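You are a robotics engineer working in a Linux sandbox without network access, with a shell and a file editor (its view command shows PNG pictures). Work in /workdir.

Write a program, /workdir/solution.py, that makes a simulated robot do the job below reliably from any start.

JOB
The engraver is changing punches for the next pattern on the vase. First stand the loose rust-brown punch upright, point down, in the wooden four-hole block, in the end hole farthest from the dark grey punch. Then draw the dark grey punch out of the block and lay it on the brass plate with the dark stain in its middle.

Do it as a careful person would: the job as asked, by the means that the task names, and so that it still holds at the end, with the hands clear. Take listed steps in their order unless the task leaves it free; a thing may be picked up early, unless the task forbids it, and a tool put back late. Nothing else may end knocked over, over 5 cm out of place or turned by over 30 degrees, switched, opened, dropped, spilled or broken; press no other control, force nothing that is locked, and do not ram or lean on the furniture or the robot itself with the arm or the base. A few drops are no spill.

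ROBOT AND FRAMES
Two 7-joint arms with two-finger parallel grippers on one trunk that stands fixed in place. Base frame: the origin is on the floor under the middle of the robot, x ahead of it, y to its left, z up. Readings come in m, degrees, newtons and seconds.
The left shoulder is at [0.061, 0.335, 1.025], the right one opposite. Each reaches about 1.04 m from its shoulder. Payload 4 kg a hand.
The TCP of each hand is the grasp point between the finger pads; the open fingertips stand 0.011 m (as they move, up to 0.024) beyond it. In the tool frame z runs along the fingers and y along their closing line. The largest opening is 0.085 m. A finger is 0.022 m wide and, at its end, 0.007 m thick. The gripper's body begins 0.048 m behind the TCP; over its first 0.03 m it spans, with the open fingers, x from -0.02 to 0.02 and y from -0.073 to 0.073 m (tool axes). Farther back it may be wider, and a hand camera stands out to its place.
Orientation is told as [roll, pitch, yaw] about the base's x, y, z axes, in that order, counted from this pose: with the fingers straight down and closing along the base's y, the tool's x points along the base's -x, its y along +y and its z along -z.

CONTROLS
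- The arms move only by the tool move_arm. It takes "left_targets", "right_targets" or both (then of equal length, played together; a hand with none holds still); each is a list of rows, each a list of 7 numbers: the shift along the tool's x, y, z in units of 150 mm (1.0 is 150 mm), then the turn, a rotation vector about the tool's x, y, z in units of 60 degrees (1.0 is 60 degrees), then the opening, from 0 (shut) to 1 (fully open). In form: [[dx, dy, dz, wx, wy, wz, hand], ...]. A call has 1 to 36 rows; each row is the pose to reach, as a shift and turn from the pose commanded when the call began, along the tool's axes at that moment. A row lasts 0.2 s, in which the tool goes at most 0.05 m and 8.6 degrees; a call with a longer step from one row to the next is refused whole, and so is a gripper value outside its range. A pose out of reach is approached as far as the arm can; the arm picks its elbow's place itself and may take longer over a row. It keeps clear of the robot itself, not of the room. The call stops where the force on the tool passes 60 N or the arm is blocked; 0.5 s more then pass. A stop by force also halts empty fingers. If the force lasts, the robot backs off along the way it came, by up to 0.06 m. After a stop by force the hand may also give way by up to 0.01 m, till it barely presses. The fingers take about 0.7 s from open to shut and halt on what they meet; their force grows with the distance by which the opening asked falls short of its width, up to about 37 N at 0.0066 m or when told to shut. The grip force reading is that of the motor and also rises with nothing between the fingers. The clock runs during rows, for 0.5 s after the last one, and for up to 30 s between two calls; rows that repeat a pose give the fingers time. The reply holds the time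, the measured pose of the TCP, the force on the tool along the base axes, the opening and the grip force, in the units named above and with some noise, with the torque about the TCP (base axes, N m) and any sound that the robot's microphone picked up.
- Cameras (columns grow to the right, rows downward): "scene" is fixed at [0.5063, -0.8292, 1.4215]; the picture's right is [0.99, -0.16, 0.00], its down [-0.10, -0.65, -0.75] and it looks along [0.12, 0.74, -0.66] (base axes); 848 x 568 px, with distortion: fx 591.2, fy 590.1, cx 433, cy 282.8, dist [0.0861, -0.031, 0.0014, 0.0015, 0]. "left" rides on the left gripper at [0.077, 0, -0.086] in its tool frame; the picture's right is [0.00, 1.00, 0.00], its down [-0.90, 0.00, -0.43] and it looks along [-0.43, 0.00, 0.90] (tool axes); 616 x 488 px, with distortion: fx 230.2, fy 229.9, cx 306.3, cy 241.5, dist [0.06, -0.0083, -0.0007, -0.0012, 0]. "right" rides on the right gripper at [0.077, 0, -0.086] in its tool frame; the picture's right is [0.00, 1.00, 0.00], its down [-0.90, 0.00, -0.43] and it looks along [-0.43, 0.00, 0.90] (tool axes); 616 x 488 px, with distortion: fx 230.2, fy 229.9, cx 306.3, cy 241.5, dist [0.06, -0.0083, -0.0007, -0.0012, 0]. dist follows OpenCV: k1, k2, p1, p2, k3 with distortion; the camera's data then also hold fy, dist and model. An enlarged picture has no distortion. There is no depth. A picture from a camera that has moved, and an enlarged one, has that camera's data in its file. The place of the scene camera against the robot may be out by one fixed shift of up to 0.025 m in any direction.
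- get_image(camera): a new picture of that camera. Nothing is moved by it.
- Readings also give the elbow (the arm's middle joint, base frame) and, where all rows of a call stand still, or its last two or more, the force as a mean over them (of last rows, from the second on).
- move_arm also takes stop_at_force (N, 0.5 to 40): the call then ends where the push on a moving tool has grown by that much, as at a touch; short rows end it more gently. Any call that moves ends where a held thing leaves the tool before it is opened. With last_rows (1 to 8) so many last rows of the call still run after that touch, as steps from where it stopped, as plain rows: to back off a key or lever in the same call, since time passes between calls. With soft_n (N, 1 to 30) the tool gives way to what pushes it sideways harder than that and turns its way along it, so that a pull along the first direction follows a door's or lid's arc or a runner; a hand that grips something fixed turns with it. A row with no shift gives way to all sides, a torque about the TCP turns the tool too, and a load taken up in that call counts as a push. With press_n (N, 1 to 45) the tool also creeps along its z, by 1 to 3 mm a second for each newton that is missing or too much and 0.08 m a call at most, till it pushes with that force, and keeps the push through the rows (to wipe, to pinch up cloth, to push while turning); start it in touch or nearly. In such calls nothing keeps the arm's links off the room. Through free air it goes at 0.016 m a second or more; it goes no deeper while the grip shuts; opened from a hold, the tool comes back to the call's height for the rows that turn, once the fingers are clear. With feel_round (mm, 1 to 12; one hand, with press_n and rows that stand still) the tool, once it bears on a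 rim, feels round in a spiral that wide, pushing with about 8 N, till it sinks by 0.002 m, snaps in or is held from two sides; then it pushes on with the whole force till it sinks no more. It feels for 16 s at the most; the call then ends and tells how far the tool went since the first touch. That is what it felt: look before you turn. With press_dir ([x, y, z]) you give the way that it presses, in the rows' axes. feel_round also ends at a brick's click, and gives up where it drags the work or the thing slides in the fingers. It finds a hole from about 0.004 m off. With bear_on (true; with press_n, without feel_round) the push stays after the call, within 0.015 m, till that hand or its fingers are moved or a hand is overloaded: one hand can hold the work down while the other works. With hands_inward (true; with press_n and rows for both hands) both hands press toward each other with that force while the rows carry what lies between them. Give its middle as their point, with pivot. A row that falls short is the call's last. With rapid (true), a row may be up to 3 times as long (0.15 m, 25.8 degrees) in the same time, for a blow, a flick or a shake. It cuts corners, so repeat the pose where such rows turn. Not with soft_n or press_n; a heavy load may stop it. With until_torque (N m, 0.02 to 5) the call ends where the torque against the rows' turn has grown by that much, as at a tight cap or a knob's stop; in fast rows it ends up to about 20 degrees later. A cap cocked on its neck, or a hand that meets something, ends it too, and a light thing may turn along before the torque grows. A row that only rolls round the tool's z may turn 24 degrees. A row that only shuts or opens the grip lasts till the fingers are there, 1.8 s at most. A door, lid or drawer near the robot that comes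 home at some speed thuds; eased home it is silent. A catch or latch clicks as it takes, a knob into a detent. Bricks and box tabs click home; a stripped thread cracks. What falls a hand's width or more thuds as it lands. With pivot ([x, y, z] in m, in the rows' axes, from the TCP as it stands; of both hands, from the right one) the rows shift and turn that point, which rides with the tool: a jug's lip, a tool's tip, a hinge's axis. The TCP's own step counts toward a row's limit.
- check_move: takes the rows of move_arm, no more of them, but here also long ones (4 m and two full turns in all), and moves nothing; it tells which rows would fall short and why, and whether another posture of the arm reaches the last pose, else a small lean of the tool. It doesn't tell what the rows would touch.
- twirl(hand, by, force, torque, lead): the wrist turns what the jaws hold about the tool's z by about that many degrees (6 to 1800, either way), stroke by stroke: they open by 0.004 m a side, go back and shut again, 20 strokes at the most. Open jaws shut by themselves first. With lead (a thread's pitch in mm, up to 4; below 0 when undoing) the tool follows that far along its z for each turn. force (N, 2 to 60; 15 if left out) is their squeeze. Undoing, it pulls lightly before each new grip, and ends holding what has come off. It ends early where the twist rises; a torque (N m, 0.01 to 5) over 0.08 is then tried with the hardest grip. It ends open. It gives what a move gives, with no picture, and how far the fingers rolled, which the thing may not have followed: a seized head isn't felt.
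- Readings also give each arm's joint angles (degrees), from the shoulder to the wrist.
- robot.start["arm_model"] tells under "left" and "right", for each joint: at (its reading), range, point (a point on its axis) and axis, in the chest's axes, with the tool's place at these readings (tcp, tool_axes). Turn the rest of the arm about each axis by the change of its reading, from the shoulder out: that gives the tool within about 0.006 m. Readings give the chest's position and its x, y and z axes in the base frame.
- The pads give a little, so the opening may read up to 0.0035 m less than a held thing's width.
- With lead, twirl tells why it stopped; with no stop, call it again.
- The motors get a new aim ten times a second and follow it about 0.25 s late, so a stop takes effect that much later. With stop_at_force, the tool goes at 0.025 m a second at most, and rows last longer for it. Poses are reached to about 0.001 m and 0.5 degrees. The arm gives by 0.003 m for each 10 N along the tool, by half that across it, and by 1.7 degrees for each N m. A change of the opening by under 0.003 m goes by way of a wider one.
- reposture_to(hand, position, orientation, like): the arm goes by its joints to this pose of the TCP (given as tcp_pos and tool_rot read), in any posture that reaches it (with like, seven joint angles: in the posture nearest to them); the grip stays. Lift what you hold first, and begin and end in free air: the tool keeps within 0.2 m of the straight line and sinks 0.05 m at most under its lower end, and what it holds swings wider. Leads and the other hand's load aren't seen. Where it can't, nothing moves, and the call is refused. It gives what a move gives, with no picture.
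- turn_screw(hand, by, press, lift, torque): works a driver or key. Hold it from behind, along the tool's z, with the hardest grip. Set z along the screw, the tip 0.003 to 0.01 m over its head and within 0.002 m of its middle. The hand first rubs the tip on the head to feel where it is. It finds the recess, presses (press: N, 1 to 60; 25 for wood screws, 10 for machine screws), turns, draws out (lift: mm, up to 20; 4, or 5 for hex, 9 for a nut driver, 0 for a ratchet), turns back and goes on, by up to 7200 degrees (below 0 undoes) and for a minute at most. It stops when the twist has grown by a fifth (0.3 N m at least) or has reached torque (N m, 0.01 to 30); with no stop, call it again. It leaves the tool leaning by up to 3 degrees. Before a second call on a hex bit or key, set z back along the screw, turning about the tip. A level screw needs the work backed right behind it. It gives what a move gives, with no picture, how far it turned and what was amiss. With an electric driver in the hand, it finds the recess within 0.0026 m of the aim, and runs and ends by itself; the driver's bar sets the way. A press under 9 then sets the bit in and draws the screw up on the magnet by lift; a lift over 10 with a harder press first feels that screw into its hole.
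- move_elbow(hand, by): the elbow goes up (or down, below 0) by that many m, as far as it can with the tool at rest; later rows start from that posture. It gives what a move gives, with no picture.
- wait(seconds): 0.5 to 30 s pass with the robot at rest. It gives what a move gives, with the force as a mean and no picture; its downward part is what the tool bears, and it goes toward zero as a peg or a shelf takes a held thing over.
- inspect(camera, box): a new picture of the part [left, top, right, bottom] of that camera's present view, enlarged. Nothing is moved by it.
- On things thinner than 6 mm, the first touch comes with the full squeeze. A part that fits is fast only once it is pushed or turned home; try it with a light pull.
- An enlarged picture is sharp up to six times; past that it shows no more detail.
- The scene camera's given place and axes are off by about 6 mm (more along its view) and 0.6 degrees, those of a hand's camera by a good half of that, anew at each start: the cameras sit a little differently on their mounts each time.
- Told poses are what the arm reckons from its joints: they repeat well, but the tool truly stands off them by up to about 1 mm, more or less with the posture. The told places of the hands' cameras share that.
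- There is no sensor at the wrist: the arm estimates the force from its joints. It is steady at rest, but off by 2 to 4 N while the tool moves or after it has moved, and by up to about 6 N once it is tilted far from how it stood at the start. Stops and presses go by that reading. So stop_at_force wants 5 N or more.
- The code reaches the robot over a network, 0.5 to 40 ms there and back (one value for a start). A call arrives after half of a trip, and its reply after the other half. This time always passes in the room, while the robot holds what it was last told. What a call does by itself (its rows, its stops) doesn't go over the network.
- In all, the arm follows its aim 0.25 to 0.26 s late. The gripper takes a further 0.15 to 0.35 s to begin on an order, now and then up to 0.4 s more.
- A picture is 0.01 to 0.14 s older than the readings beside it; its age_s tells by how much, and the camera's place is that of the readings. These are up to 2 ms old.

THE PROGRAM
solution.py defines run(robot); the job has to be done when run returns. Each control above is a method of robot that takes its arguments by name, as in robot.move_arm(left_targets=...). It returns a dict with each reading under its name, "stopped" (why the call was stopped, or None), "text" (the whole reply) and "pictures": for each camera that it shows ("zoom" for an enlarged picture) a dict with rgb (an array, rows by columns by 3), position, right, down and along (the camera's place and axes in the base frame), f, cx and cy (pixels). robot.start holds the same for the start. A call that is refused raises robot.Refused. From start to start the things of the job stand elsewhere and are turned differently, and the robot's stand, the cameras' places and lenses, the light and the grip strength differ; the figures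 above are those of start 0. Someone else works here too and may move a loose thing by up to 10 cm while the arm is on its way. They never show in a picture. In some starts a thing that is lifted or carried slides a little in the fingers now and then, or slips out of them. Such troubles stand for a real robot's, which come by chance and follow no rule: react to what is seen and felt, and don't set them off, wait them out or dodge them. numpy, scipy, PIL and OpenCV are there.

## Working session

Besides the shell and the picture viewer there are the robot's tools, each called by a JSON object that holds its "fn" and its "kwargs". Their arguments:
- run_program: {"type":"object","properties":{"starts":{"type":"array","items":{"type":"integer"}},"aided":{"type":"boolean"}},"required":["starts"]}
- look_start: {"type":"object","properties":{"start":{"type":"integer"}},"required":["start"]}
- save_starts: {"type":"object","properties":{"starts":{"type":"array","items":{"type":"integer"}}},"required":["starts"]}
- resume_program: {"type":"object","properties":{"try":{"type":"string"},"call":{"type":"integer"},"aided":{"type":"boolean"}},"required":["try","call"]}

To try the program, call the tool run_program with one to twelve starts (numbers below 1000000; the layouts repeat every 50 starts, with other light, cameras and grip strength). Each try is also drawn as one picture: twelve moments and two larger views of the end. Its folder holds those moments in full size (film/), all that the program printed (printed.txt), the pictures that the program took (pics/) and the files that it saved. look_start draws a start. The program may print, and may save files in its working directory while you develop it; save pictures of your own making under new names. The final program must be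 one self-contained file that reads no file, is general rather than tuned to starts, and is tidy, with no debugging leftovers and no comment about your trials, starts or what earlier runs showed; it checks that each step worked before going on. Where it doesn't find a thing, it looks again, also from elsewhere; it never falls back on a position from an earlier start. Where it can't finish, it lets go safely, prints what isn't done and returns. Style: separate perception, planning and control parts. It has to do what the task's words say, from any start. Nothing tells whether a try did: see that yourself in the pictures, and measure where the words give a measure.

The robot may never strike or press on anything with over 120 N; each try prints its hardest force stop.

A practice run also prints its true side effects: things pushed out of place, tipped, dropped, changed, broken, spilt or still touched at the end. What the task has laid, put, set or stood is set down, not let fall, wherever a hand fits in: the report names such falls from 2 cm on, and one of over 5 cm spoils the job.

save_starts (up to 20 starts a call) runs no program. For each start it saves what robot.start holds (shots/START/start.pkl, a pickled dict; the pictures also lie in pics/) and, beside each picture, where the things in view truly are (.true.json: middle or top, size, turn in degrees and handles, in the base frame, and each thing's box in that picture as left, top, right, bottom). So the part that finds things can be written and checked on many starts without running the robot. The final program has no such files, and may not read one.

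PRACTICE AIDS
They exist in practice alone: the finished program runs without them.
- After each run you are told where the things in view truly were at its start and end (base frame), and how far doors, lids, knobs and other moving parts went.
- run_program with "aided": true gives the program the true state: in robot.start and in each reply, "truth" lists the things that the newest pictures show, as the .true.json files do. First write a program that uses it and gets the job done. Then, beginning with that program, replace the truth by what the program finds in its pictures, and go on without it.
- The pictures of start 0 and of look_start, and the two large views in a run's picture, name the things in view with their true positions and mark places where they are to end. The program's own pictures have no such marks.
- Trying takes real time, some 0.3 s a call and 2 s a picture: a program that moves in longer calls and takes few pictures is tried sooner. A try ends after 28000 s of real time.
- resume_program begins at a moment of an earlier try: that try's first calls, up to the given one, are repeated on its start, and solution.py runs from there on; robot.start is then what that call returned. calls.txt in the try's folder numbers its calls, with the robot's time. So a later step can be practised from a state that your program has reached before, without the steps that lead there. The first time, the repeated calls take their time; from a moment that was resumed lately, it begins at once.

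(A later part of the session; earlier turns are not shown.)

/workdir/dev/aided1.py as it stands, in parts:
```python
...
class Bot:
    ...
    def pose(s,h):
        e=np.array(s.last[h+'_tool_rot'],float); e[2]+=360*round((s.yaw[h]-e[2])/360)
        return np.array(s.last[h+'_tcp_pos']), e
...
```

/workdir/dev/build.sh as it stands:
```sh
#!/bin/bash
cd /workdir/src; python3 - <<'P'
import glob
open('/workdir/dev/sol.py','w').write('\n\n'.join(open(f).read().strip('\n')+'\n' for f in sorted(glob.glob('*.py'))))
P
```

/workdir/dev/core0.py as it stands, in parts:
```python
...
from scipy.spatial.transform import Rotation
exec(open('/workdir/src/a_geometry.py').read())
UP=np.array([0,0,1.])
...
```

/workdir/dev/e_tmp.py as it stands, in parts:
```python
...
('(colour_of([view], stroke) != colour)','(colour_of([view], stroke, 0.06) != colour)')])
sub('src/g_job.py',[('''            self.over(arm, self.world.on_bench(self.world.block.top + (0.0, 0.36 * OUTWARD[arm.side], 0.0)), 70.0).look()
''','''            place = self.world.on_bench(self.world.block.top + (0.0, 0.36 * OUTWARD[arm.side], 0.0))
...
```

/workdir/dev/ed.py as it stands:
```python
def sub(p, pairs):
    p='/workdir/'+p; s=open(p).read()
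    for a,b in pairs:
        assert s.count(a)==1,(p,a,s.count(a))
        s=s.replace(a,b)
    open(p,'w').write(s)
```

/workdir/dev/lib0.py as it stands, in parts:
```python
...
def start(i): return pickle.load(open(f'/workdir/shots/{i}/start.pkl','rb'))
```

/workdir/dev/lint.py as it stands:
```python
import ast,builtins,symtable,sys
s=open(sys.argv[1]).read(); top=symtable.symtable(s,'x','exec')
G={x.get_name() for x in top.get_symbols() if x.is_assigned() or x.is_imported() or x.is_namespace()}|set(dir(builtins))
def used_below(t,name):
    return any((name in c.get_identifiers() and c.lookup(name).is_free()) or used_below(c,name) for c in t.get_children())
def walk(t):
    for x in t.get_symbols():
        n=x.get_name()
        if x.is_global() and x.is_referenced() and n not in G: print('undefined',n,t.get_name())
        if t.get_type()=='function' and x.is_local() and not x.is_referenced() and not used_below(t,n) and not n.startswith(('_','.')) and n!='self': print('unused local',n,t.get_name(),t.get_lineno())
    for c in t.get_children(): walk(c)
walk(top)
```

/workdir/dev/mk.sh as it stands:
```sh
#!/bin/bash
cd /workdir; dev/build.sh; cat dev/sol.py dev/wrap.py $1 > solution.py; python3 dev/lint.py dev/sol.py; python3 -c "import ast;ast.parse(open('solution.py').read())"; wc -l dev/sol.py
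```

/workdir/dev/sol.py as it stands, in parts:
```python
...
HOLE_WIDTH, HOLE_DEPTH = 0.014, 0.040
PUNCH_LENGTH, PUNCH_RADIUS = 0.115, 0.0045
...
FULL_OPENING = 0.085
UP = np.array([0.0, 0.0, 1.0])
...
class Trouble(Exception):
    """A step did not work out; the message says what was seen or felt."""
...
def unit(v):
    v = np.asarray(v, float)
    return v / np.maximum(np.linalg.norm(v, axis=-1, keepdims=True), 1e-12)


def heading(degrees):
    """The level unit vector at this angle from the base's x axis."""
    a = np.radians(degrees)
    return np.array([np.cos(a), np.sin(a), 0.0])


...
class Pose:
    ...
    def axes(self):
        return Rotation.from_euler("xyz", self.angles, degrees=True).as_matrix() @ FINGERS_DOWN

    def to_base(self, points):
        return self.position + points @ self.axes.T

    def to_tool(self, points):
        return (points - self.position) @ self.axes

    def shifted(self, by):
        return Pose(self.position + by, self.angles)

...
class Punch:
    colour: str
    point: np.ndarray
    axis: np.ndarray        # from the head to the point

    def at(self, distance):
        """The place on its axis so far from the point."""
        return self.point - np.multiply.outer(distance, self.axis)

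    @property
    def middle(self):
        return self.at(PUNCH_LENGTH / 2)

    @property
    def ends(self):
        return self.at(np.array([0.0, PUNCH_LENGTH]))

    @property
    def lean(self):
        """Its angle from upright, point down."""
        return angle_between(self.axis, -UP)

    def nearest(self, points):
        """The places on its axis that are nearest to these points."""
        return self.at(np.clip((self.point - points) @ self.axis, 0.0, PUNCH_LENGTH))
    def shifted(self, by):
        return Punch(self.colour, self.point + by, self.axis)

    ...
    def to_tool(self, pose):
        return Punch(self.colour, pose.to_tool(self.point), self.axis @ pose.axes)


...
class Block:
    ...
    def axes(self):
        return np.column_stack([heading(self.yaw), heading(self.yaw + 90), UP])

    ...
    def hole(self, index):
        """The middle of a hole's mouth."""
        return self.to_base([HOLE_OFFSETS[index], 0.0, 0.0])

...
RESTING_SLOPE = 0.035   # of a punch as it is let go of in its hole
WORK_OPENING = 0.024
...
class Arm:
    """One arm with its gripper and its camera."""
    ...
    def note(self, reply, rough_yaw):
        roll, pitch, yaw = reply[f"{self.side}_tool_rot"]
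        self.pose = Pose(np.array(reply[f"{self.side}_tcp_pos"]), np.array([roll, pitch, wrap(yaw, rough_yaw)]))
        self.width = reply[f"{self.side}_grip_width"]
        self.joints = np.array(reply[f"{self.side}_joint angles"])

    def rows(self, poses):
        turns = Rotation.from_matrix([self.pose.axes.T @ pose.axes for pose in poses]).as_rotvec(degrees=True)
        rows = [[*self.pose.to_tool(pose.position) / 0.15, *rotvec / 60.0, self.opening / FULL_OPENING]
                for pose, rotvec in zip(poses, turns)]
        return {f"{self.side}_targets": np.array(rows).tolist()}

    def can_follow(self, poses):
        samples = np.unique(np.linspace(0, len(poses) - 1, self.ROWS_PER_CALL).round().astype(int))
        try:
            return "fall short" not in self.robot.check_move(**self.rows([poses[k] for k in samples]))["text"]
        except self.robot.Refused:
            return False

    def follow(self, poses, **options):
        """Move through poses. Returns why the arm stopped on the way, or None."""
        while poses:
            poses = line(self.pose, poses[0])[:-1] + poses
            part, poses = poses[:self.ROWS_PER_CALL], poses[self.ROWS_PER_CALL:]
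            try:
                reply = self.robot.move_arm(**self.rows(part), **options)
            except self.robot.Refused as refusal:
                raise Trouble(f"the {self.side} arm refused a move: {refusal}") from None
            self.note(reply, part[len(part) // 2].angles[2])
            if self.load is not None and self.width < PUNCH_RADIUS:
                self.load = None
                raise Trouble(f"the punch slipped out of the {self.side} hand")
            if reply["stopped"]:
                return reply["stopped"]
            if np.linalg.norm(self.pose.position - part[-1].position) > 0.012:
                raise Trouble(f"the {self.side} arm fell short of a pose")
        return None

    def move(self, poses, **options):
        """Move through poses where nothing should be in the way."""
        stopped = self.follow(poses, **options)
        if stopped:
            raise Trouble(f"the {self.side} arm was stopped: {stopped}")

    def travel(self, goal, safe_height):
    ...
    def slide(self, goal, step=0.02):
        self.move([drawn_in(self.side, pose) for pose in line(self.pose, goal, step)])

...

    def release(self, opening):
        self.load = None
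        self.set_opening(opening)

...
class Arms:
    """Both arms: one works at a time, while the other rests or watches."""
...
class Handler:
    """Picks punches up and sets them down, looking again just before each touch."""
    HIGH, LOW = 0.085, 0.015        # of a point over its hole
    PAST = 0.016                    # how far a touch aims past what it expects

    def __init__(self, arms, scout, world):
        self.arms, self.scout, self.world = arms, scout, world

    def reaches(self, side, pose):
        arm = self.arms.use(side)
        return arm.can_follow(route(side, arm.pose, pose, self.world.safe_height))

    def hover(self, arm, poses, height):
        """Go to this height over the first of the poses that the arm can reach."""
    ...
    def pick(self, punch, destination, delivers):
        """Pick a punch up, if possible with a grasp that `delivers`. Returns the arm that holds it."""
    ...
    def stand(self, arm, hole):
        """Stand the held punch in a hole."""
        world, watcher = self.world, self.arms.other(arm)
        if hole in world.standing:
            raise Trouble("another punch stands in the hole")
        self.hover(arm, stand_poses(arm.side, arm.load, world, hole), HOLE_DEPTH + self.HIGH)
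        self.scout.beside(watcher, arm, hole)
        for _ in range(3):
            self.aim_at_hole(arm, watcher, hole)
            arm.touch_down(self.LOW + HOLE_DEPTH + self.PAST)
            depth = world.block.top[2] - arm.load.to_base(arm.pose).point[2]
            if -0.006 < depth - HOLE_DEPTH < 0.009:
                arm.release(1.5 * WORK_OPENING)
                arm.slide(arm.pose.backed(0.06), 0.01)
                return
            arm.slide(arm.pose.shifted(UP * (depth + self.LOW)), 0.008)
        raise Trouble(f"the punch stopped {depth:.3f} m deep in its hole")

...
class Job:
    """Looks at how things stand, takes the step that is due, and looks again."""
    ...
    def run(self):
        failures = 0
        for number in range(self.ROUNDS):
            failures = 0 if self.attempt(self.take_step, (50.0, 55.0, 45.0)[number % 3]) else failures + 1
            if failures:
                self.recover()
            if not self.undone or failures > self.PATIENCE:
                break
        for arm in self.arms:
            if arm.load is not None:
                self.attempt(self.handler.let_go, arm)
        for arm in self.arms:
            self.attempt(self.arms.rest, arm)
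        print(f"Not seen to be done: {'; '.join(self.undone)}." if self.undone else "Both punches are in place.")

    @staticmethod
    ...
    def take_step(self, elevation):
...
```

View /workdir/runs/027_start48/film.png

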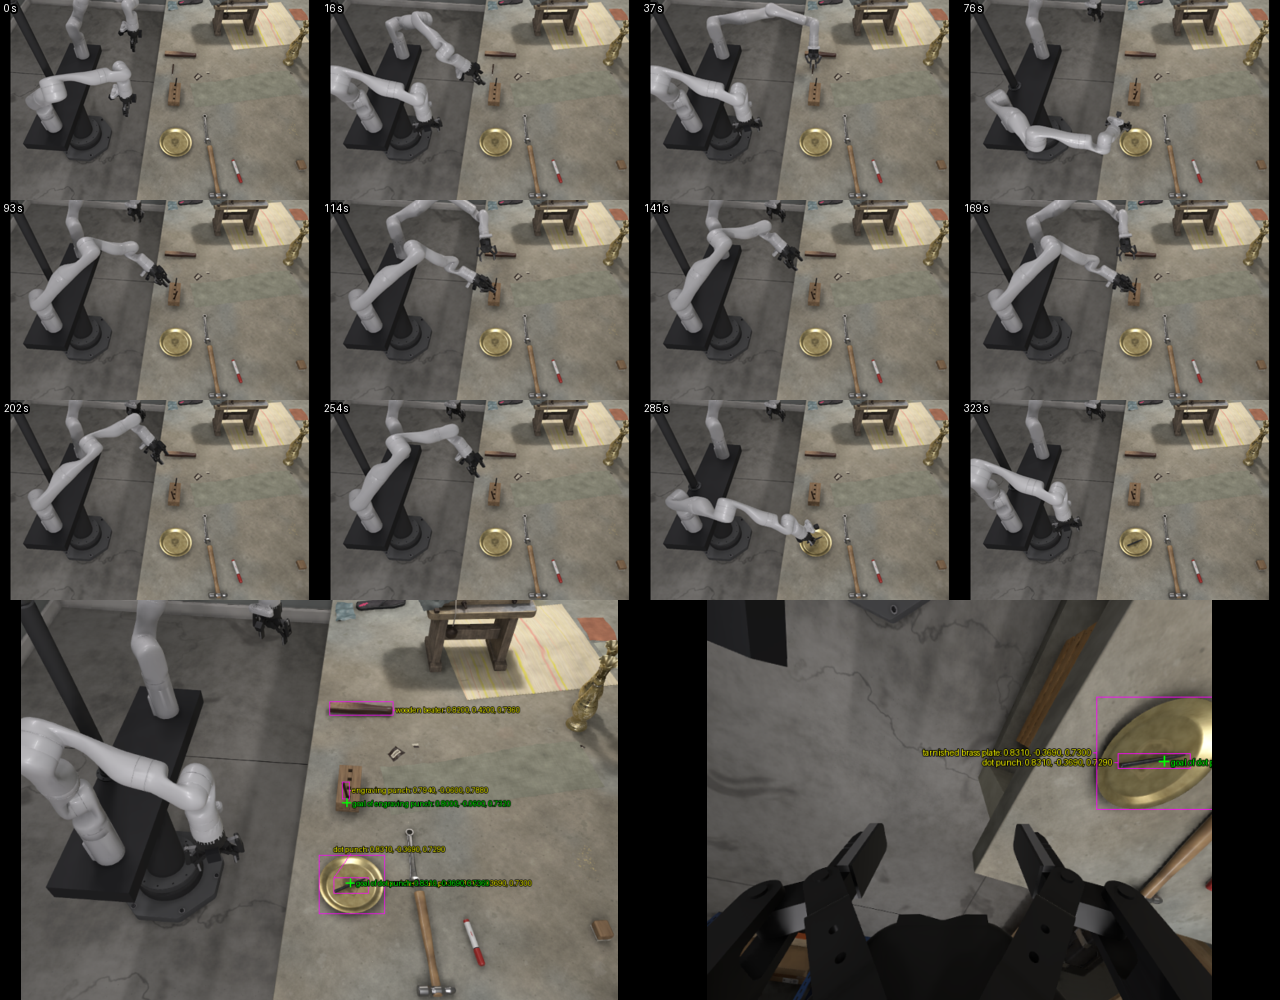

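```bash
cd /workdir; cp solution.py /tmp/final_v1.py; cat dev/sc_release.py; dev/mk.sh
```

```text
def _scenario(robot):
    job = Job(robot); res = []
    order = [('near', (0, -1), 2.0), ('far', (0, 1), 2.0), ('nearC', (1, -1), 2.5), ('farC', (1, 1), 2.5), ('nearC2', (-1, -1), 2.5)]
    for name, way, ang in order:
        LEAN_WAY[:] = [np.array(way, float), ang]
        try:
            job.scout.find_block(50.0); job.brown_stands()
            job.bring("brown", job.can_stand, lambda arm: job.handler.stand(arm, job.hole))
            t = robot.truth['engraving punch']; h = robot.truth['punch block hole']['top']
            res.append((name, t.get('tilt'), np.round((np.array(t['centre']) - h)[:2] * 1000).tolist()))
        except Trouble as t:
            print('T', t); job.recover()
    print(res, round(job.world.block.yaw))
unused local radii brightness 518
unused local punch punch_support 581
unused local gap punch_support 581
unused local beyond punch_support 581
unused local view lambda 593
unused local trials lambda 593
unused local shaft colour_of 625
unused local tried untried 656
unused local turned_about best 732
unused local ignoring room_around 780
unused local side route 844
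unused local side upright_poses 905
unused local punch upright_poses 905
unused local slant upright_poses 905
unused local held lay_poses 937
unused local place lay_poses 937
unused local robot __init__ 1104
unused local arm stereo 1153
unused local points stereo 1153
unused local elevation stereo 1153
unused local across stereo 1153
unused local side lambda 1535
unused local held lambda 1535
1539 dev/sol.py
```

{"fn": "run_program", "kwargs": {"starts": [48], "aided": true}}

```text
start 48: the program ran to its end; ended at 329 s after 198 calls; force stops 0; side effects: none; picture: runs/028_start48/film.png
truly, at the start (base frame, m): engraving punch middle [0.771, 0.257, 0.724], turned -91.0 degrees; punch block hole top [0.8, -0.06, 0.732], turned -90.0 degrees; dot punch middle [0.804, 0.06, 0.789], turned -90.0 degrees; tarnished brass plate middle [0.831, -0.369, 0.73], turned -120.0 degrees; punch block middle [0.8, 0.0, 0.746], turned -90.0 degrees
truly, at the end (base frame, m): engraving punch middle [0.794, -0.058, 0.788], turned -176.0 degrees; punch block hole top [0.8, -0.06, 0.732], turned -90.0 degrees; dot punch middle [0.83, -0.368, 0.728], turned 120.0 degrees; tarnished brass plate middle [0.831, -0.369, 0.73], turned -120.0 degrees; wooden beater middle [0.82, 0.42, 0.736], turned 0.0 degrees
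Both punches are in place.
calls 198 time 328.8
```

```bash
cd /workdir; sed -i 's/python3 dev\/lint.py dev\/sol.py/python3 dev\/lint.py dev\/sol.py | grep undefined/' dev/mk.sh; grep -E "TRUE engr|find_held_punch b|find_standing|aim_at_hole<stand<bring (left|right)|touch_down<stand|release<stand|slide<stand|^     refine_block" runs/028_start48/trace.txt | sed -e 's/ q \[.*//' -e 's/, [0-9]: .grey.*//' | cut -c1-170 | head -96
```

```text
     refine_block block [0.7995, -0.0024, 0.7691] -90.5
     refine_block block [0.7985, -0.0019, 0.7701] -90.2
     find_standing_punches {0: 'grey mid [0.8033, 0.0583, 0.7872] pt [0.7991, 0.0581, 0.7298] ax [-0.072, -0.004, -0.997] lean 4.1'}
      TRUE engraving punch [0.774, 0.257, 0.725] -146.0 89
      TRUE engraving punch [0.773, 0.256, 0.784] -143.0 89
     find_held_punch brown mid [0.7738, 0.2553, 0.7846] pt [0.7785, 0.198, 0.7854] ax [0.082, -0.997, 0.014] lean 90.8
      TRUE engraving punch [0.8, -0.062, 0.913] -169.0 1
     refine_block block [0.8005, 0.0009, 0.77] -90.0
     refine_block block [0.7997, -0.0005, 0.7697] -90.4
     find_held_punch brown mid [0.7994, -0.063, 0.9118] pt [0.7987, -0.0632, 0.8543] ax [-0.012, -0.003, -1.0] lean 0.7
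37 58.8 ease<aim_at_hole<stand<bring left 14 [0.782, -0.0651, 0.8654] [2.4, -57.4, 9.7] F [-0.8, -0.8, 0.9] w 0.0092
      TRUE engraving punch [0.803, -0.06, 0.844] -169.0 2
     refine_block block [0.8001, -0.0, 0.7712] -89.9
     refine_block block [0.8005, -0.0005, 0.7702] -90.7
     find_held_punch brown mid [0.8017, -0.0619, 0.8417] pt [0.8003, -0.0615, 0.7843] ax [-0.024, 0.006, -1.0] lean 1.4
41 60.0 ease<aim_at_hole<stand<bring left 1 [0.7812, -0.0648, 0.8664] [1.5, -56.8, 10.5] F [-0.9, -0.4, 0.9] w 0.0092
     refine_block block [0.8001, 0.0001, 0.7711] -89.9
     refine_block block [0.8006, -0.0005, 0.7701] -90.8
     find_held_punch brown mid [0.8007, -0.0621, 0.8427] pt [0.7987, -0.0622, 0.7853] ax [-0.034, -0.002, -0.999] lean 2.0
45 67.3 touch_down<stand<bring left 36 [0.7824, -0.0655, 0.8111] [1.4, -57.1, 10.6] F [-1.2, 0.5, 1.5] w 0.0092
      TRUE engraving punch [0.803, -0.061, 0.789] -169.0 3
46 69.0 set_opening<release<stand<bring left 3 [0.7813, -0.0656, 0.8112] [1.5, -56.6, 10.5] F [-0.9, 0.2, 0.9] w 0.0364
      TRUE engraving punch [0.806, -0.058, 0.788] 180.0 13
47 70.9 slide<stand<bring left 7 [0.7317, -0.0753, 0.8444] [1.5, -56.6, 10.5] F [-0.9, 0.3, 1.6] w 0.0364
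     refine_block block [0.8005, -0.0005, 0.7716] -90.1
     refine_block block [0.8005, -0.0003, 0.7716] -90.0
     find_standing_punches {0: 'grey mid [0.8038, 0.0597, 0.7891] pt [0.7992, 0.0596, 0.7318] ax [-0.079, -0.002, -0.997] lean 4.6', 3: 'brown mid [0.8075, -0.0584, 0.788
     refine_block block [0.8007, -0.0003, 0.7708] -90.0
      TRUE engraving punch [0.806, -0.059, 0.848] 180.0 13
     find_held_punch brown mid [0.8063, -0.0588, 0.8472] pt [0.7938, -0.0619, 0.7912] ax [-0.217, -0.053, -0.975] lean 12.9
      TRUE engraving punch [0.803, -0.06, 0.914] 180.0 2
     refine_block block [0.8019, -0.0025, 0.7718] -89.8
     refine_block block [0.8003, -0.0004, 0.7711] -90.1
     find_held_punch brown mid [0.8047, -0.0599, 0.9135] pt [0.7992, -0.0593, 0.8562] ax [-0.096, 0.012, -0.995] lean 5.6
72 116.1 ease<aim_at_hole<stand<bring right 15 [0.7865, -0.057, 0.8637] [-2.1, -62.3, -10.4] F [0.2, -4.0, 0.9] w 0.0096
      TRUE engraving punch [0.803, -0.06, 0.844] 179.0 1
     refine_block block [0.8018, -0.002, 0.7727] -89.9
     refine_block block [0.8004, -0.0, 0.771] -90.0
     find_held_punch brown mid [0.8033, -0.0605, 0.8428] pt [0.8028, -0.061, 0.7853] ax [-0.007, -0.008, -1.0] lean 0.6
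76 117.3 ease<aim_at_hole<stand<bring right 1 [0.7873, -0.0571, 0.8657] [-1.8, -60.6, -10.8] F [0.3, -3.4, -0.1] w 0.0096
     refine_block block [0.8018, -0.0019, 0.7728] -89.9
     refine_block block [0.8001, -0.0003, 0.771] -90.0
     find_held_punch brown mid [0.8042, -0.0603, 0.8443] pt [0.8009, -0.0601, 0.7869] ax [-0.057, 0.004, -0.998] lean 3.3
80 118.5 ease<aim_at_hole<stand<bring right 1 [0.7858, -0.0567, 0.8637] [-1.4, -61.6, -11.1] F [0.5, -3.7, 1.0] w 0.0096
      TRUE engraving punch [0.802, -0.06, 0.843] 179.0 1
     refine_block block [0.8018, -0.0019, 0.773] -89.9
     refine_block block [0.8003, -0.0002, 0.7708] -90.0
     find_held_punch brown mid [0.8036, -0.0604, 0.8426] pt [0.8014, -0.0603, 0.7852] ax [-0.038, 0.002, -0.999] lean 2.2
84 125.7 touch_down<stand<bring right 36 [0.7865, -0.0568, 0.8099] [-1.3, -61.6, -11.2] F [0.6, -4.9, 1.1] w 0.0096
      TRUE engraving punch [0.802, -0.06, 0.789] 179.0 1
85 127.4 set_opening<release<stand<bring right 3 [0.7865, -0.0568, 0.8099] [-1.3, -61.6, -11.2] F [0.5, -4.4, 0.3] w 0.0364
      TRUE engraving punch [0.794, -0.06, 0.788] 178.0 13
86 129.4 slide<stand<bring right 7 [0.7352, -0.045, 0.8383] [-1.2, -61.6, -11.2] F [0.3, -4.3, -0.1] w 0.0364
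     refine_block block [0.8005, -0.0005, 0.7713] -90.1
     refine_block block [0.8005, -0.0003, 0.7717] -89.9
     find_standing_punches {0: 'grey mid [0.8037, 0.0598, 0.7891] pt [0.7988, 0.0598, 0.7318] ax [-0.086, -0.001, -0.996] lean 4.9', 3: 'brown mid [0.7949, -0.0598, 0.788
     refine_block block [0.8011, 0.0001, 0.7711] -90.1
      TRUE engraving punch [0.795, -0.059, 0.848] 179.0 13
     find_held_punch brown mid [0.7952, -0.0596, 0.8472] pt [0.8076, -0.0594, 0.791] ax [0.216, 0.003, -0.976] lean 12.5
      TRUE engraving punch [0.804, -0.059, 0.915] 175.0 2
     refine_block block [0.8022, -0.0025, 0.7724] -89.9
     refine_block block [0.8004, -0.0003, 0.771] -90.1
     find_held_punch brown mid [0.8048, -0.059, 0.9142] pt [0.8001, -0.0588, 0.8569] ax [-0.083, 0.004, -0.997] lean 4.8
110 171.8 ease<aim_at_hole<stand<bring right 15 [0.7868, -0.0576, 0.8642] [-1.8, -61.0, -10.5] F [-0.1, -4.2, -0.3] w 0.0092
      TRUE engraving punch [0.802, -0.061, 0.844] 172.0 1
     refine_block block [0.8016, -0.0018, 0.7728] -89.9
     refine_block block [0.8002, -0.0002, 0.7709] -90.0
     find_held_punch brown mid [0.8042, -0.0603, 0.8433] pt [0.802, -0.0607, 0.7859] ax [-0.039, -0.007, -0.999] lean 2.3
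114 178.9 touch_down<stand<bring right 36 [0.7862, -0.0575, 0.81] [-1.3, -61.4, -10.9] F [-0.4, -3.9, 1.9] w 0.0092
      TRUE engraving punch [0.802, -0.061, 0.789] 172.0 1
115 180.4 set_opening<release<stand<bring right 3 [0.7874, -0.0575, 0.8097] [-1.3, -61.4, -10.9] F [-0.7, -4.1, 1.5] w 0.0364
      TRUE engraving punch [0.794, -0.06, 0.788] 179.0 13
116 182.1 slide<stand<bring right 6 [0.7356, -0.0452, 0.8386] [-1.3, -61.4, -10.9] F [0.0, -4.9, 0.3] w 0.0364
     refine_block block [0.7994, -0.0024, 0.7691] -90.2
     refine_block block [0.7984, -0.0019, 0.7698] -90.2
     find_standing_punches {0: 'grey mid [0.8034, 0.0585, 0.7869] pt [0.7992, 0.0583, 0.7296] ax [-0.073, -0.004, -0.997] lean 4.2', 3: 'brown mid [0.7918, -0.0619, 0.786
     refine_block block [0.8011, -0.0001, 0.7707] -90.0
      TRUE engraving punch [0.794, -0.06, 0.848] 172.0 13
     find_held_punch brown mid [0.7935, -0.0596, 0.8474] pt [0.8046, -0.061, 0.791] ax [0.192, -0.025, -0.981] lean 11.2
      TRUE engraving punch [0.804, -0.061, 0.913] 172.0 1
     refine_block block [0.802, -0.0026, 0.7724] -89.9
     refine_block block [0.8001, -0.0003, 0.7712] -90.1
     find_held_punch brown mid [0.8053, -0.0604, 0.9127] pt [0.8019, -0.0604, 0.8553] ax [-0.06, 0.0, -0.998] lean 3.4
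142 231.9 ease<aim_at_hole<stand<bring right 14 [0.7862, -0.0567, 0.8636] [-1.1, -59.8, -10.8] F [0.0, -4.7, -0.8] w 0.0092
      TRUE engraving punch [0.803, -0.06, 0.843] 172.0 1
     refine_block block [0.8016, -0.002, 0.773] -89.9
     refine_block block [0.8006, -0.0001, 0.771] -90.1
     find_held_punch brown mid [0.8048, -0.06, 0.8424] pt [0.803, -0.06, 0.7849] ax [-0.032, -0.0, -0.999] lean 1.9
146 233.0 ease<aim_at_hole<stand<bring right 1 [0.7855, -0.0566, 0.8659] [-1.0, -59.8, -11.0] F [0.4, -4.2, -0.8] w 0.0092
      TRUE engraving punch [0.802, -0.06, 0.845] 172.0 1
     refine_block block [0.8016, -0.0018, 0.773] -89.9
     refine_block block [0.8004, -0.0001, 0.771] -90.0
     find_held_punch brown mid [0.8042, -0.06, 0.8441] pt [0.8019, -0.0598, 0.7866] ax [-0.04, 0.003, -0.999] lean 2.3
150 240.2 touch_down<stand<bring right 36 [0.7855, -0.0569, 0.8103] [-1.1, -59.9, -10.9] F [0.7, -4.1, 2.2] w 0.0092
      TRUE engraving punch [0.802, -0.06, 0.789] 172.0 1
151 241.9 set_opening<release<stand<bring right 3 [0.7856, -0.0576, 0.8104] [-1.1, -59.9, -10.9] F [0.8, -4.1, 1.9] w 0.0364
```

```bash
cd /workdir; cat > dev/sc_rel2.py <<'P'
import zlib
_N = {'foot': np.zeros(3), 'slope': np.zeros(3), 'variant': 'A', 'base': RESTING_SLOPE}
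def in_hole(colour, block, hole, height=-HOLE_DEPTH):
    away = max((heading(block.yaw + angle) for angle in (0, 90, 180, 270)), key=lambda way: way[0])
    s = _N['base']
    foot = away * (HOLE_WIDTH / 2 - PUNCH_RADIUS - 0.0003 - HOLE_DEPTH * s) + _N['foot']
    return Punch(colour, block.hole(hole) + foot + UP * height, -unit(UP + away * s + _N['slope']))
def _ramp(arm, steps):
    """steps: (shift in base, opening)"""
    rows = [[*(np.asarray(sh) @ arm.pose.axes) / 0.15, 0, 0, 0, o / FULL_OPENING] for sh, o in steps]
    rep = arm.robot.move_arm(**{f'{arm.side}_targets': np.array(rows, float).tolist()})
    arm.note(rep, arm.pose.angles[2]); return rep
_release = Arm.release
def _rel(arm, opening):
    v = _N['variant']; z = np.zeros(3); w = arm.width
    _N['before'] = arm.robot.truth['engraving punch'].get('tilt')
    if v in 'BD':
        _ramp(arm, [(z, o) for o in np.linspace(w - 0.006, w + 0.004, 20)])
    if v == 'C':
        os = np.linspace(w - 0.006, w + 0.004, 20)
        _ramp(arm, [(np.array([0.0012, 0, 0]) * min(k / 6, 1), o) for k, o in enumerate(os)])
    _release(arm, opening)
Arm.release = _rel
def _scenario(robot):
    rng = np.random.default_rng(zlib.crc32(robot.start['pictures']['scene']['rgb'].tobytes()))
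    job = Job(robot); job.take_step(50.0); world = job.world
    side = 'left' if job.arms.by_side['left'].opening < 0.05 else 'right'
    arm = job.arms.by_side[side]; Arms.rest = lambda s, a: None
    globals()['sides_for'] = lambda place: [side]
    def quick_travel(s, goal, h): s.slide(goal, 0.02)
    out = []
    for draw in range(DRAWS):
        _N['foot'] = np.array([*rng.normal(0, 0.0005, 2), 0]); _N['slope'] = np.array([*rng.normal(0, 0.016, 2), 0])
        _N['foot'] -= _N['slope'] * 0.025
        res = []
        for v in VARIANTS:
            _N['variant'] = v; _N['base'] = SLOPES.get(v, RESTING_SLOPE)
            try:
                t = robot.truth['engraving punch']; off = (np.array(t['centre']) - robot.truth['punch block hole']['top']) * (1, 1, 0)
                ax = -unit(UP + unit(off + 1e-6) * np.tan(np.radians(t['tilt'])))
                p = Punch('brown', world.block.hole(job.hole) + off + UP * (0.057 - HOLE_DEPTH) + ax * PUNCH_LENGTH / 2, ax)
                world.standing[job.hole] = p
                Arm.travel = quick_travel
                a = job.handler.pick(p, p.middle, job.can_stand); job.handler.stand(a, job.hole)
                t = robot.truth['engraving punch']; off = (np.array(t['centre']) - robot.truth['punch block hole']['top']) * 1000
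                res.append(f"{v}{_N['before']}>{t['tilt']}" + (f"({off[0]:.0f},{off[1]:.0f})" if t['tilt'] > 8 else ''))
            except Trouble as e:
                res.append(f'{v}:T {str(e)[:40]}'); out.append(' '.join(res)); print('RES', ' | '.join(out)); return
        out.append(' '.join(res))
    print('RES', ' | '.join(out))
DRAWS, VARIANTS, SLOPES = 3, 'ABCD', {'D': 0.06}
P
dev/mk.sh dev/sc_rel2.py
```

```text
1539 dev/sol.py
```

{"fn": "run_program", "kwargs": {"starts": [48,1509,30,158732], "aided": true}}

```text
start 48: the program ran to its end; ended at 450 s after 332 calls; force stops 0; side effects: none; picture: runs/029_start48/film.png
truly, at the start (base frame, m): engraving punch middle [0.771, 0.257, 0.724], turned -91.0 degrees; punch block hole top [0.8, -0.06, 0.732], turned -90.0 degrees; dot punch middle [0.804, 0.06, 0.789], turned -90.0 degrees; tarnished brass plate middle [0.831, -0.369, 0.73], turned -120.0 degrees; punch block middle [0.8, 0.0, 0.746], turned -90.0 degrees
truly, at the end (base frame, m): engraving punch middle [0.804, -0.061, 0.789], turned -169.0 degrees; punch block hole top [0.8, -0.06, 0.732], turned -90.0 degrees; dot punch middle [0.804, 0.06, 0.789], turned -90.0 degrees; tarnished brass plate middle [0.831, -0.369, 0.73], turned -120.0 degrees; punch block middle [0.8, 0.0, 0.746], turned -90.0 degrees; spanner middle [1.02, -0.25, 0.725], turned -85.0 degrees; empty sachet middle [0.962, 0.203, 0.721], its own corners [[0.962, 0.241, 0.722], [0.955, 0.16, 0.721], [0.999, 0.211, 0.72], [0.999, 0.211, 0.72]], 100% lying open
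RES A1>2 B1>4 C0>1 D2>4 | A3>5 B2>5 C3>3 D4>13(6,1) | A3>3 B2>3 C2>4 D4>4
calls 332 time 450.5

start 1509: the program ran to its end; ended at 450 s after 343 calls; force stops 0; side effects: none; picture: runs/029_start1509/film.png
truly, at the start (base frame, m): engraving punch middle [0.771, 0.307, 0.724], turned -91.0 degrees; punch block hole top [0.8, -0.01, 0.732], turned -90.0 degrees; dot punch middle [0.804, 0.11, 0.789], turned -90.0 degrees; tarnished brass plate middle [0.774, -0.397, 0.73], turned -1.0 degrees; punch block middle [0.8, 0.05, 0.746], turned -90.0 degrees
truly, at the end (base frame, m): engraving punch middle [0.806, -0.012, 0.789], turned -168.0 degrees; punch block hole top [0.803, -0.01, 0.732], turned -89.0 degrees; dot punch middle [0.805, 0.109, 0.789], turned -89.0 degrees; tarnished brass plate middle [0.774, -0.397, 0.73], turned -1.0 degrees; punch block middle [0.802, 0.05, 0.746], turned -89.0 degrees; spanner middle [1.02, -0.2, 0.725], turned -85.0 degrees; empty sachet middle [0.962, 0.253, 0.721], its own corners [[0.962, 0.291, 0.722], [0.955, 0.21, 0.721], [0.999, 0.261, 0.72], [0.999, 0.261, 0.72]], 100% lying open
RES A2>6 B2>4 C2>4 D2>3 | A4>4 B4>4 C4>4 D4>4 | A4>4 B3>4 C4>6 D5>6
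calls 343 time 450.2

start 30: the program ran to its end; ended at 461 s after 329 calls; force stops 0; side effects: none; picture: runs/029_start30/film.png
truly, at the start (base frame, m): engraving punch middle [0.771, 0.257, 0.724], turned -91.0 degrees; punch block hole top [0.8, -0.06, 0.732], turned -90.0 degrees; dot punch middle [0.804, 0.06, 0.789], turned -90.0 degrees; tarnished brass plate middle [0.839, -0.271, 0.73], turned -4.0 degrees; punch block middle [0.8, 0.0, 0.746], turned -90.0 degrees
truly, at the end (base frame, m): engraving punch middle [0.804, -0.059, 0.789], turned -170.0 degrees; punch block hole top [0.8, -0.06, 0.732], turned -90.0 degrees; dot punch middle [0.804, 0.06, 0.789], turned -90.0 degrees; tarnished brass plate middle [0.839, -0.271, 0.73], turned -4.0 degrees; punch block middle [0.8, 0.0, 0.746], turned -90.0 degrees; spanner middle [1.02, -0.25, 0.725], turned -85.0 degrees; empty sachet middle [0.962, 0.203, 0.721], its own corners [[0.962, 0.241, 0.722], [0.955, 0.16, 0.721], [0.999, 0.211, 0.72], [0.999, 0.211, 0.72]], 100% lying open
RES A3>4 B3>3 C2>5 D3>13(7,1) | A3>5 B3>13(7,2) C2>4 D4>13(7,2) | A1>13(-6,0) B0>3 C0>2 D2>3
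calls 329 time 460.7

start 158732: the program ran to its end; ended at 449 s after 319 calls; force stops 0; side effects: none; picture: runs/029_start158732/film.png
truly, at the start (base frame, m): engraving punch middle [0.721, 0.307, 0.724], turned -91.0 degrees; punch block hole top [0.75, -0.01, 0.732], turned -90.0 degrees; dot punch middle [0.754, 0.11, 0.789], turned -90.0 degrees; tarnished brass plate middle [0.668, -0.278, 0.73], turned 174.0 degrees; punch block middle [0.75, 0.05, 0.746], turned -90.0 degrees
truly, at the end (base frame, m): engraving punch middle [0.754, -0.011, 0.789], turned -169.0 degrees; punch block hole top [0.751, -0.01, 0.732], turned -90.0 degrees; dot punch middle [0.754, 0.11, 0.789], turned -90.0 degrees; tarnished brass plate middle [0.668, -0.278, 0.73], turned 174.0 degrees; punch block middle [0.751, 0.05, 0.746], turned -90.0 degrees; spanner middle [0.97, -0.2, 0.725], turned -85.0 degrees; empty sachet middle [0.912, 0.253, 0.721], its own corners [[0.912, 0.291, 0.722], [0.905, 0.21, 0.721], [0.949, 0.261, 0.72], [0.949, 0.261, 0.72]], 100% lying open
RES A1>1 B1>1 C1>2 D2>3 | A3>3 B2>3 C1>2 D3>5 | A1>2 B1>1 C1>2 D3>3
calls 319 time 449.1
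```

```bash
cd /workdir; md5sum /tmp/final_v1.py dev/sol.py; cp /tmp/final_v1.py dev/final_v1.py; python3 - <<'P'
s=open('dev/sc_rel2.py').read()
s=s.replace("PUNCH_RADIUS - 0.0003 - HOLE_DEPTH * s)","PUNCH_RADIUS - GAPS.get(_N['variant'], 0.0003) - HOLE_DEPTH * s)")
s=s.replace("""    if v in 'BD':
        _ramp(arm, [(z, o) for o in np.linspace(w - 0.006, w + 0.004, 20)])
    if v == 'C':
        os = np.linspace(w - 0.006, w + 0.004, 20)
        _ramp(arm, [(np.array([0.0012, 0, 0]) * min(k / 6, 1), o) for k, o in enumerate(os)])
""","""    os = np.linspace(w - 0.006, w + 0.004, 20)
    if v in NUDGE:
        _ramp(arm, [(np.array(NUDGE[v]) * min(k / 6, 1), o) for k, o in enumerate(os)])
""")
s=s.replace("DRAWS, VARIANTS, SLOPES = 3, 'ABCD', {'D': 0.06}","""DRAWS, VARIANTS = 4, 'ACEFG'
SLOPES = {'E': 0.02, 'F': 0.01}
GAPS = {'E': 0.001, 'F': 0.0015}
NUDGE = {'C': (0.0012, 0, 0), 'E': (0, 0, 0), 'F': (0.0025, 0, -0.001), 'G': (0, 0, -0.002)}""")
open('dev/sc_rel2.py','w').write(s)
P
dev/mk.sh dev/sc_rel2.py
```

```text
efc6facbb50089352c80c3d70d93efa1  /tmp/final_v1.py
efc6facbb50089352c80c3d70d93efa1  dev/sol.py
1539 dev/sol.py
```

{"fn": "run_program", "kwargs": {"starts": [48,30,1509,35,40,649906], "aided": true}}

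```text
start 48: the program ran to its end; ended at 711 s after 527 calls; force stops 0; side effects: none; picture: runs/030_start48/film.png
truly, at the start (base frame, m): engraving punch middle [0.771, 0.257, 0.724], turned -91.0 degrees; punch block hole top [0.8, -0.06, 0.732], turned -90.0 degrees; dot punch middle [0.804, 0.06, 0.789], turned -90.0 degrees; tarnished brass plate middle [0.831, -0.369, 0.73], turned -120.0 degrees; punch block middle [0.8, 0.0, 0.746], turned -90.0 degrees
truly, at the end (base frame, m): engraving punch middle [0.806, -0.058, 0.788], turned -180.0 degrees; punch block hole top [0.8, -0.06, 0.732], turned -90.0 degrees; dot punch middle [0.804, 0.06, 0.789], turned -90.0 degrees; tarnished brass plate middle [0.831, -0.369, 0.73], turned -120.0 degrees; punch block middle [0.8, 0.0, 0.746], turned -90.0 degrees; spanner middle [1.02, -0.25, 0.725], turned -85.0 degrees; empty sachet middle [0.962, 0.203, 0.721], its own corners [[0.962, 0.241, 0.722], [0.955, 0.16, 0.721], [0.999, 0.211, 0.72], [0.999, 0.211, 0.72]], 100% lying open
RES A1>3 C1>1 E1>5 F1>12(-6,-2) G1>4 | A2>5 C3>3 E1>13(6,1) F1>4 G3>4 | A3>3 C2>3 E1>7 F1>2 G2>5 | A2>13(6,2) C2>5 E1>13(6,2) F1>3 G2>13(6,2)
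calls 527 time 710.8

start 30: the program ran to its end; ended at 718 s after 532 calls; force stops 0; side effects: none; picture: runs/030_start30/film.png
truly, at the start (base frame, m): engraving punch middle [0.771, 0.257, 0.724], turned -91.0 degrees; punch block hole top [0.8, -0.06, 0.732], turned -90.0 degrees; dot punch middle [0.804, 0.06, 0.789], turned -90.0 degrees; tarnished brass plate middle [0.839, -0.271, 0.73], turned -4.0 degrees; punch block middle [0.8, 0.0, 0.746], turned -90.0 degrees
truly, at the end (base frame, m): engraving punch middle [0.804, -0.06, 0.789], turned -169.0 degrees; punch block hole top [0.8, -0.06, 0.732], turned -90.0 degrees; dot punch middle [0.804, 0.06, 0.789], turned -90.0 degrees; tarnished brass plate middle [0.839, -0.271, 0.73], turned -4.0 degrees; punch block middle [0.8, 0.0, 0.746], turned -90.0 degrees; spanner middle [1.02, -0.25, 0.725], turned -85.0 degrees; empty sachet middle [0.962, 0.203, 0.721], its own corners [[0.962, 0.241, 0.722], [0.955, 0.16, 0.721], [0.999, 0.211, 0.72], [0.999, 0.211, 0.72]], 100% lying open
RES A3>3 C3>5 E2>4 F1>3 G2>3 | A3>4 C2>3 E2>3 F1>3 G3>4 | A1>1 C1>3 E1>13(-6,-2) F1>13(-6,-2) G1>5 | A3>6 C3>3 E2>6 F1>3 G2>4
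calls 532 time 718.3

start 1509: the program ran to its end; ended at 724 s after 582 calls; force stops 0; side effects: none; picture: runs/030_start1509/film.png
truly, at the start (base frame, m): engraving punch middle [0.771, 0.307, 0.724], turned -91.0 degrees; punch block hole top [0.8, -0.01, 0.732], turned -90.0 degrees; dot punch middle [0.804, 0.11, 0.789], turned -90.0 degrees; tarnished brass plate middle [0.774, -0.397, 0.73], turned -1.0 degrees; punch block middle [0.8, 0.05, 0.746], turned -90.0 degrees
truly, at the end (base frame, m): engraving punch middle [0.806, -0.01, 0.789], turned -169.0 degrees; punch block hole top [0.803, -0.011, 0.732], turned -89.0 degrees; dot punch middle [0.805, 0.108, 0.789], turned -89.0 degrees; tarnished brass plate middle [0.774, -0.397, 0.73], turned -1.0 degrees; punch block middle [0.802, 0.049, 0.746], turned -89.0 degrees; spanner middle [1.02, -0.2, 0.725], turned -85.0 degrees; empty sachet middle [0.962, 0.253, 0.721], its own corners [[0.962, 0.291, 0.722], [0.955, 0.21, 0.721], [0.999, 0.261, 0.72], [0.999, 0.261, 0.72]], 100% lying open
RES A1>2 C2>3 E1>3 F1>3 G1>2 | A4>4 C3>5 E3>5 F2>6 G4>4 | A4>4 C3>6 E3>4 F3>4 G4>5 | A3>4 C4>4 E3>13(6,4) F2>4 G3>4
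calls 582 time 723.6

start 35: the program ran to its end; ended at 747 s after 578 calls; force stops 0; side effects: none; picture: runs/030_start35/film.png
truly, at the start (base frame, m): engraving punch middle [0.771, 0.257, 0.724], turned -91.0 degrees; punch block hole top [0.8, -0.06, 0.732], turned -90.0 degrees; dot punch middle [0.804, 0.06, 0.789], turned -90.0 degrees; tarnished brass plate middle [0.807, -0.367, 0.73], turned 165.0 degrees; punch block middle [0.8, 0.0, 0.746], turned -90.0 degrees
truly, at the end (base frame, m): engraving punch middle [0.812, -0.061, 0.789], turned -168.0 degrees; punch block hole top [0.808, -0.061, 0.732], turned -87.0 degrees; dot punch middle [0.806, 0.055, 0.789], turned -87.0 degrees; tarnished brass plate middle [0.807, -0.367, 0.73], turned 165.0 degrees; punch block middle [0.805, -0.001, 0.746], turned -87.0 degrees; spanner middle [1.02, -0.25, 0.725], turned -85.0 degrees; empty sachet middle [0.962, 0.203, 0.721], its own corners [[0.962, 0.241, 0.722], [0.955, 0.16, 0.721], [0.999, 0.211, 0.72], [0.999, 0.211, 0.72]], 100% lying open
RES A2>2 C2>3 E1>1 F2>4 G2>2 | A3>3 C3>5 E1>2 F1>3 G3>3 | A3>4 C3>3 E2>3 F2>5 G3>3 | A3>3 C3>5 E3>4 F2>5 G3>4
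calls 578 time 747.1

start 40: the program ran to its end; ended at 751 s after 628 calls; force stops 0; side effects: none; picture: runs/030_start40/film.png
truly, at the start (base frame, m): engraving punch middle [0.771, 0.257, 0.724], turned -91.0 degrees; punch block hole top [0.8, -0.06, 0.732], turned -90.0 degrees; dot punch middle [0.804, 0.06, 0.789], turned -90.0 degrees; tarnished brass plate middle [0.775, -0.282, 0.73], turned 177.0 degrees; punch block middle [0.8, 0.0, 0.746], turned -90.0 degrees
truly, at the end (base frame, m): engraving punch middle [0.805, -0.059, 0.789], turned -169.0 degrees; punch block hole top [0.802, -0.06, 0.732], turned -89.0 degrees; dot punch middle [0.804, 0.059, 0.789], turned -89.0 degrees; tarnished brass plate middle [0.775, -0.282, 0.73], turned 177.0 degrees; punch block middle [0.801, 0.0, 0.746], turned -89.0 degrees; spanner middle [1.02, -0.25, 0.725], turned -85.0 degrees; empty sachet middle [0.962, 0.203, 0.721], its own corners [[0.962, 0.241, 0.722], [0.955, 0.16, 0.721], [0.999, 0.211, 0.72], [0.999, 0.211, 0.72]], 100% lying open
RES A2>2 C2>4 E1>1 F1>2 G2>2 | A2>3 C3>6 E2>4 F1>4 G3>3 | A1>1 C1>4 E0>1 F1>3 G1>3 | A2>13(6,3) C1>1 E0>13(-6,-2) F1>13(-6,-2) G1>1
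calls 628 time 750.8

start 649906: the program ran to its end; ended at 707 s after 518 calls; force stops 0; side effects: none; picture: runs/030_start649906/film.png
truly, at the start (base frame, m): engraving punch middle [0.671, 0.257, 0.724], turned -91.0 degrees; punch block hole top [0.7, -0.06, 0.732], turned -90.0 degrees; dot punch middle [0.704, 0.06, 0.789], turned -90.0 degrees; tarnished brass plate middle [0.644, -0.329, 0.73], turned -128.0 degrees; punch block middle [0.7, 0.0, 0.746], turned -90.0 degrees; wooden beater middle [0.72, 0.42, 0.736], turned 0.0 degrees; empty sachet middle [0.862, 0.203, 0.721], its own corners [[0.862, 0.241, 0.722], [0.855, 0.16, 0.721], [0.899, 0.211, 0.72], [0.899, 0.211, 0.72]], 100% lying open
truly, at the end (base frame, m): engraving punch middle [0.707, -0.06, 0.789], turned -169.0 degrees; punch block hole top [0.703, -0.061, 0.732], turned -89.0 degrees; dot punch middle [0.705, 0.059, 0.789], turned -89.0 degrees; tarnished brass plate middle [0.644, -0.329, 0.73], turned -128.0 degrees; punch block middle [0.702, -0.001, 0.746], turned -89.0 degrees; spanner middle [0.92, -0.25, 0.725], turned -85.0 degrees; empty sachet middle [0.862, 0.203, 0.721], its own corners [[0.862, 0.241, 0.722], [0.855, 0.16, 0.721], [0.899, 0.211, 0.72], [0.899, 0.211, 0.72]], 100% lying open
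RES A3>3 C3>4 E2>3 F2>3 G3>4 | A2>2 C3>4 E1>4 F1>3 G2>3 | A4>5 C4>8 E2>3 F2>3 G4>5 | A4>5 C4>6 E3>4 F3>5 G4>4
calls 518 time 707.0
```

```bash
cd /workdir; rm -rf /tmp/src_v4; cp -r src /tmp/src_v4; grep -c "def loosen" src/f_arm.py; cd dev; python3 - <<'P'
from ed import sub
sub('src/a_geometry.py',[
('''    def to_base(self, points):
        return self.top + np.asarray(points) @ self.axes.T
''','''    @property
    def far_side(self):
        """The direction, square to a wall of its holes, that leads most away from the robot."""
        return max((heading(self.yaw + angle) for angle in (0, 90, 180, 270)), key=lambda way: way[0])

    def to_base(self, points):
        return self.top + np.asarray(points) @ self.axes.T
'''),
])
sub('src/e_plan.py',[
('''    away = max((heading(block.yaw + angle) for angle in (0, 90, 180, 270)), key=lambda way: way[0])
    foot = away * (HOLE_WIDTH / 2 - PUNCH_RADIUS - 0.0003 - HOLE_DEPTH * RESTING_SLOPE)
    return Punch(colour, block.hole(hole) + foot + UP * height, -unit(UP + away * RESTING_SLOPE))
''','''    foot = block.far_side * (HOLE_WIDTH / 2 - PUNCH_RADIUS - 0.0003 - HOLE_DEPTH * RESTING_SLOPE)
    return Punch(colour, block.hole(hole) + foot + UP * height, -unit(UP + block.far_side * RESTING_SLOPE))
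'''),
])
sub('src/f_arm.py',[
('''    def rows(self, poses):
        turns = Rotation.from_matrix([self.pose.axes.T @ pose.axes for pose in poses]).as_rotvec(degrees=True)
        rows = [[*self.pose.to_tool(pose.position) / 0.15, *rotvec / 60.0, self.opening / FULL_OPENING]
                for pose, rotvec in zip(poses, turns)]
        return {f"{self.side}_targets": np.array(rows).tolist()}
''','''    def rows(self, poses, openings):
        turns = Rotation.from_matrix([self.pose.axes.T @ pose.axes for pose in poses]).as_rotvec(degrees=True)
        rows = [[*self.pose.to_tool(pose.position) / 0.15, *rotvec / 60.0, opening / FULL_OPENING]
                for pose, rotvec, opening in zip(poses, turns, np.broadcast_to(openings, len(poses)))]
        return {f"{self.side}_targets": np.array(rows).tolist()}

    def send(self, poses, openings, **options):
        """One call of the arm. Returns why it stopped early, or None."""
        try:
            reply = self.robot.move_arm(**self.rows(poses, openings), **options)
        except self.robot.Refused as refusal:
            raise Trouble(f"the {self.side} arm refused a move: {refusal}") from None
        self.note(reply, poses[len(poses) // 2].angles[2])
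        return reply["stopped"]
'''),
('''        try:
            return "fall short" not in self.robot.check_move(**self.rows([poses[k] for k in samples]))["text"]
''','''        rows = self.rows([poses[k] for k in samples], self.opening)
        try:
            return "fall short" not in self.robot.check_move(**rows)["text"]
'''),
('''            try:
                reply = self.robot.move_arm(**self.rows(part), **options)
            except self.robot.Refused as refusal:
                raise Trouble(f"the {self.side} arm refused a move: {refusal}") from None
            self.note(reply, part[len(part) // 2].angles[2])
            if self.load''','''            stopped = self.send(part, self.opening, **options)
            if self.load'''),
('''            if reply["stopped"]:
                return reply["stopped"]
''','''            if stopped:
                return stopped
'''),
('''    def release(self, opening):
''','''    def loosen(self, shift):
        """Let the grip fade slowly, while the hand first drags what it holds by a small shift."""
        poses = [self.pose.shifted(shift * min(row / 6, 1.0)) for row in range(20)]
        self.send(poses, np.maximum(self.width + np.linspace(-0.006, 0.004, len(poses)), 0.0))

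    def release(self, opening):
'''),
])
sub('src/g_job.py',[
('''    PAST = 0.016                    # how far a touch aims past what it expects
''','''    PAST = 0.016                    # how far a touch aims past what it expects
    TO_RIM = 0.0012                 # how far the loosening fingers lean a punch onto its hole's rim
'''),
('''                arm.release(1.5 * WORK_OPENING)
''','''                arm.loosen(world.block.far_side * self.TO_RIM)
                arm.release(1.5 * WORK_OPENING)
'''),
('''        print(f"Not seen to be done: {'; '.join(self.undone)}." if self.undone else "Both punches are in place.")
''','''        print(self.outcome())

    def outcome(self):
        if self.undone:
            return f"Not seen to be done: {'; '.join(self.undone)}."
        lean = self.world.standing[self.hole].lean
        if lean > self.UPRIGHT:
            return f"Both punches are in place, but the brown one leans by {lean:.0f} degrees in its hole."
        return "Both punches are in place."
'''),
])
P
cd ..; dev/build.sh; python3 dev/lint.py dev/sol.py | grep undefined; awk 'length>120{print FILENAME": "FNR": "length}' dev/sol.py; cp dev/sol.py solution.py; md5sum solution.py; diff dev/final_v1.py solution.py | grep -c '^[<>]'
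```

```text
0
6ef25b2c7ee85d9271759a30dcff14a0  solution.py
55
```

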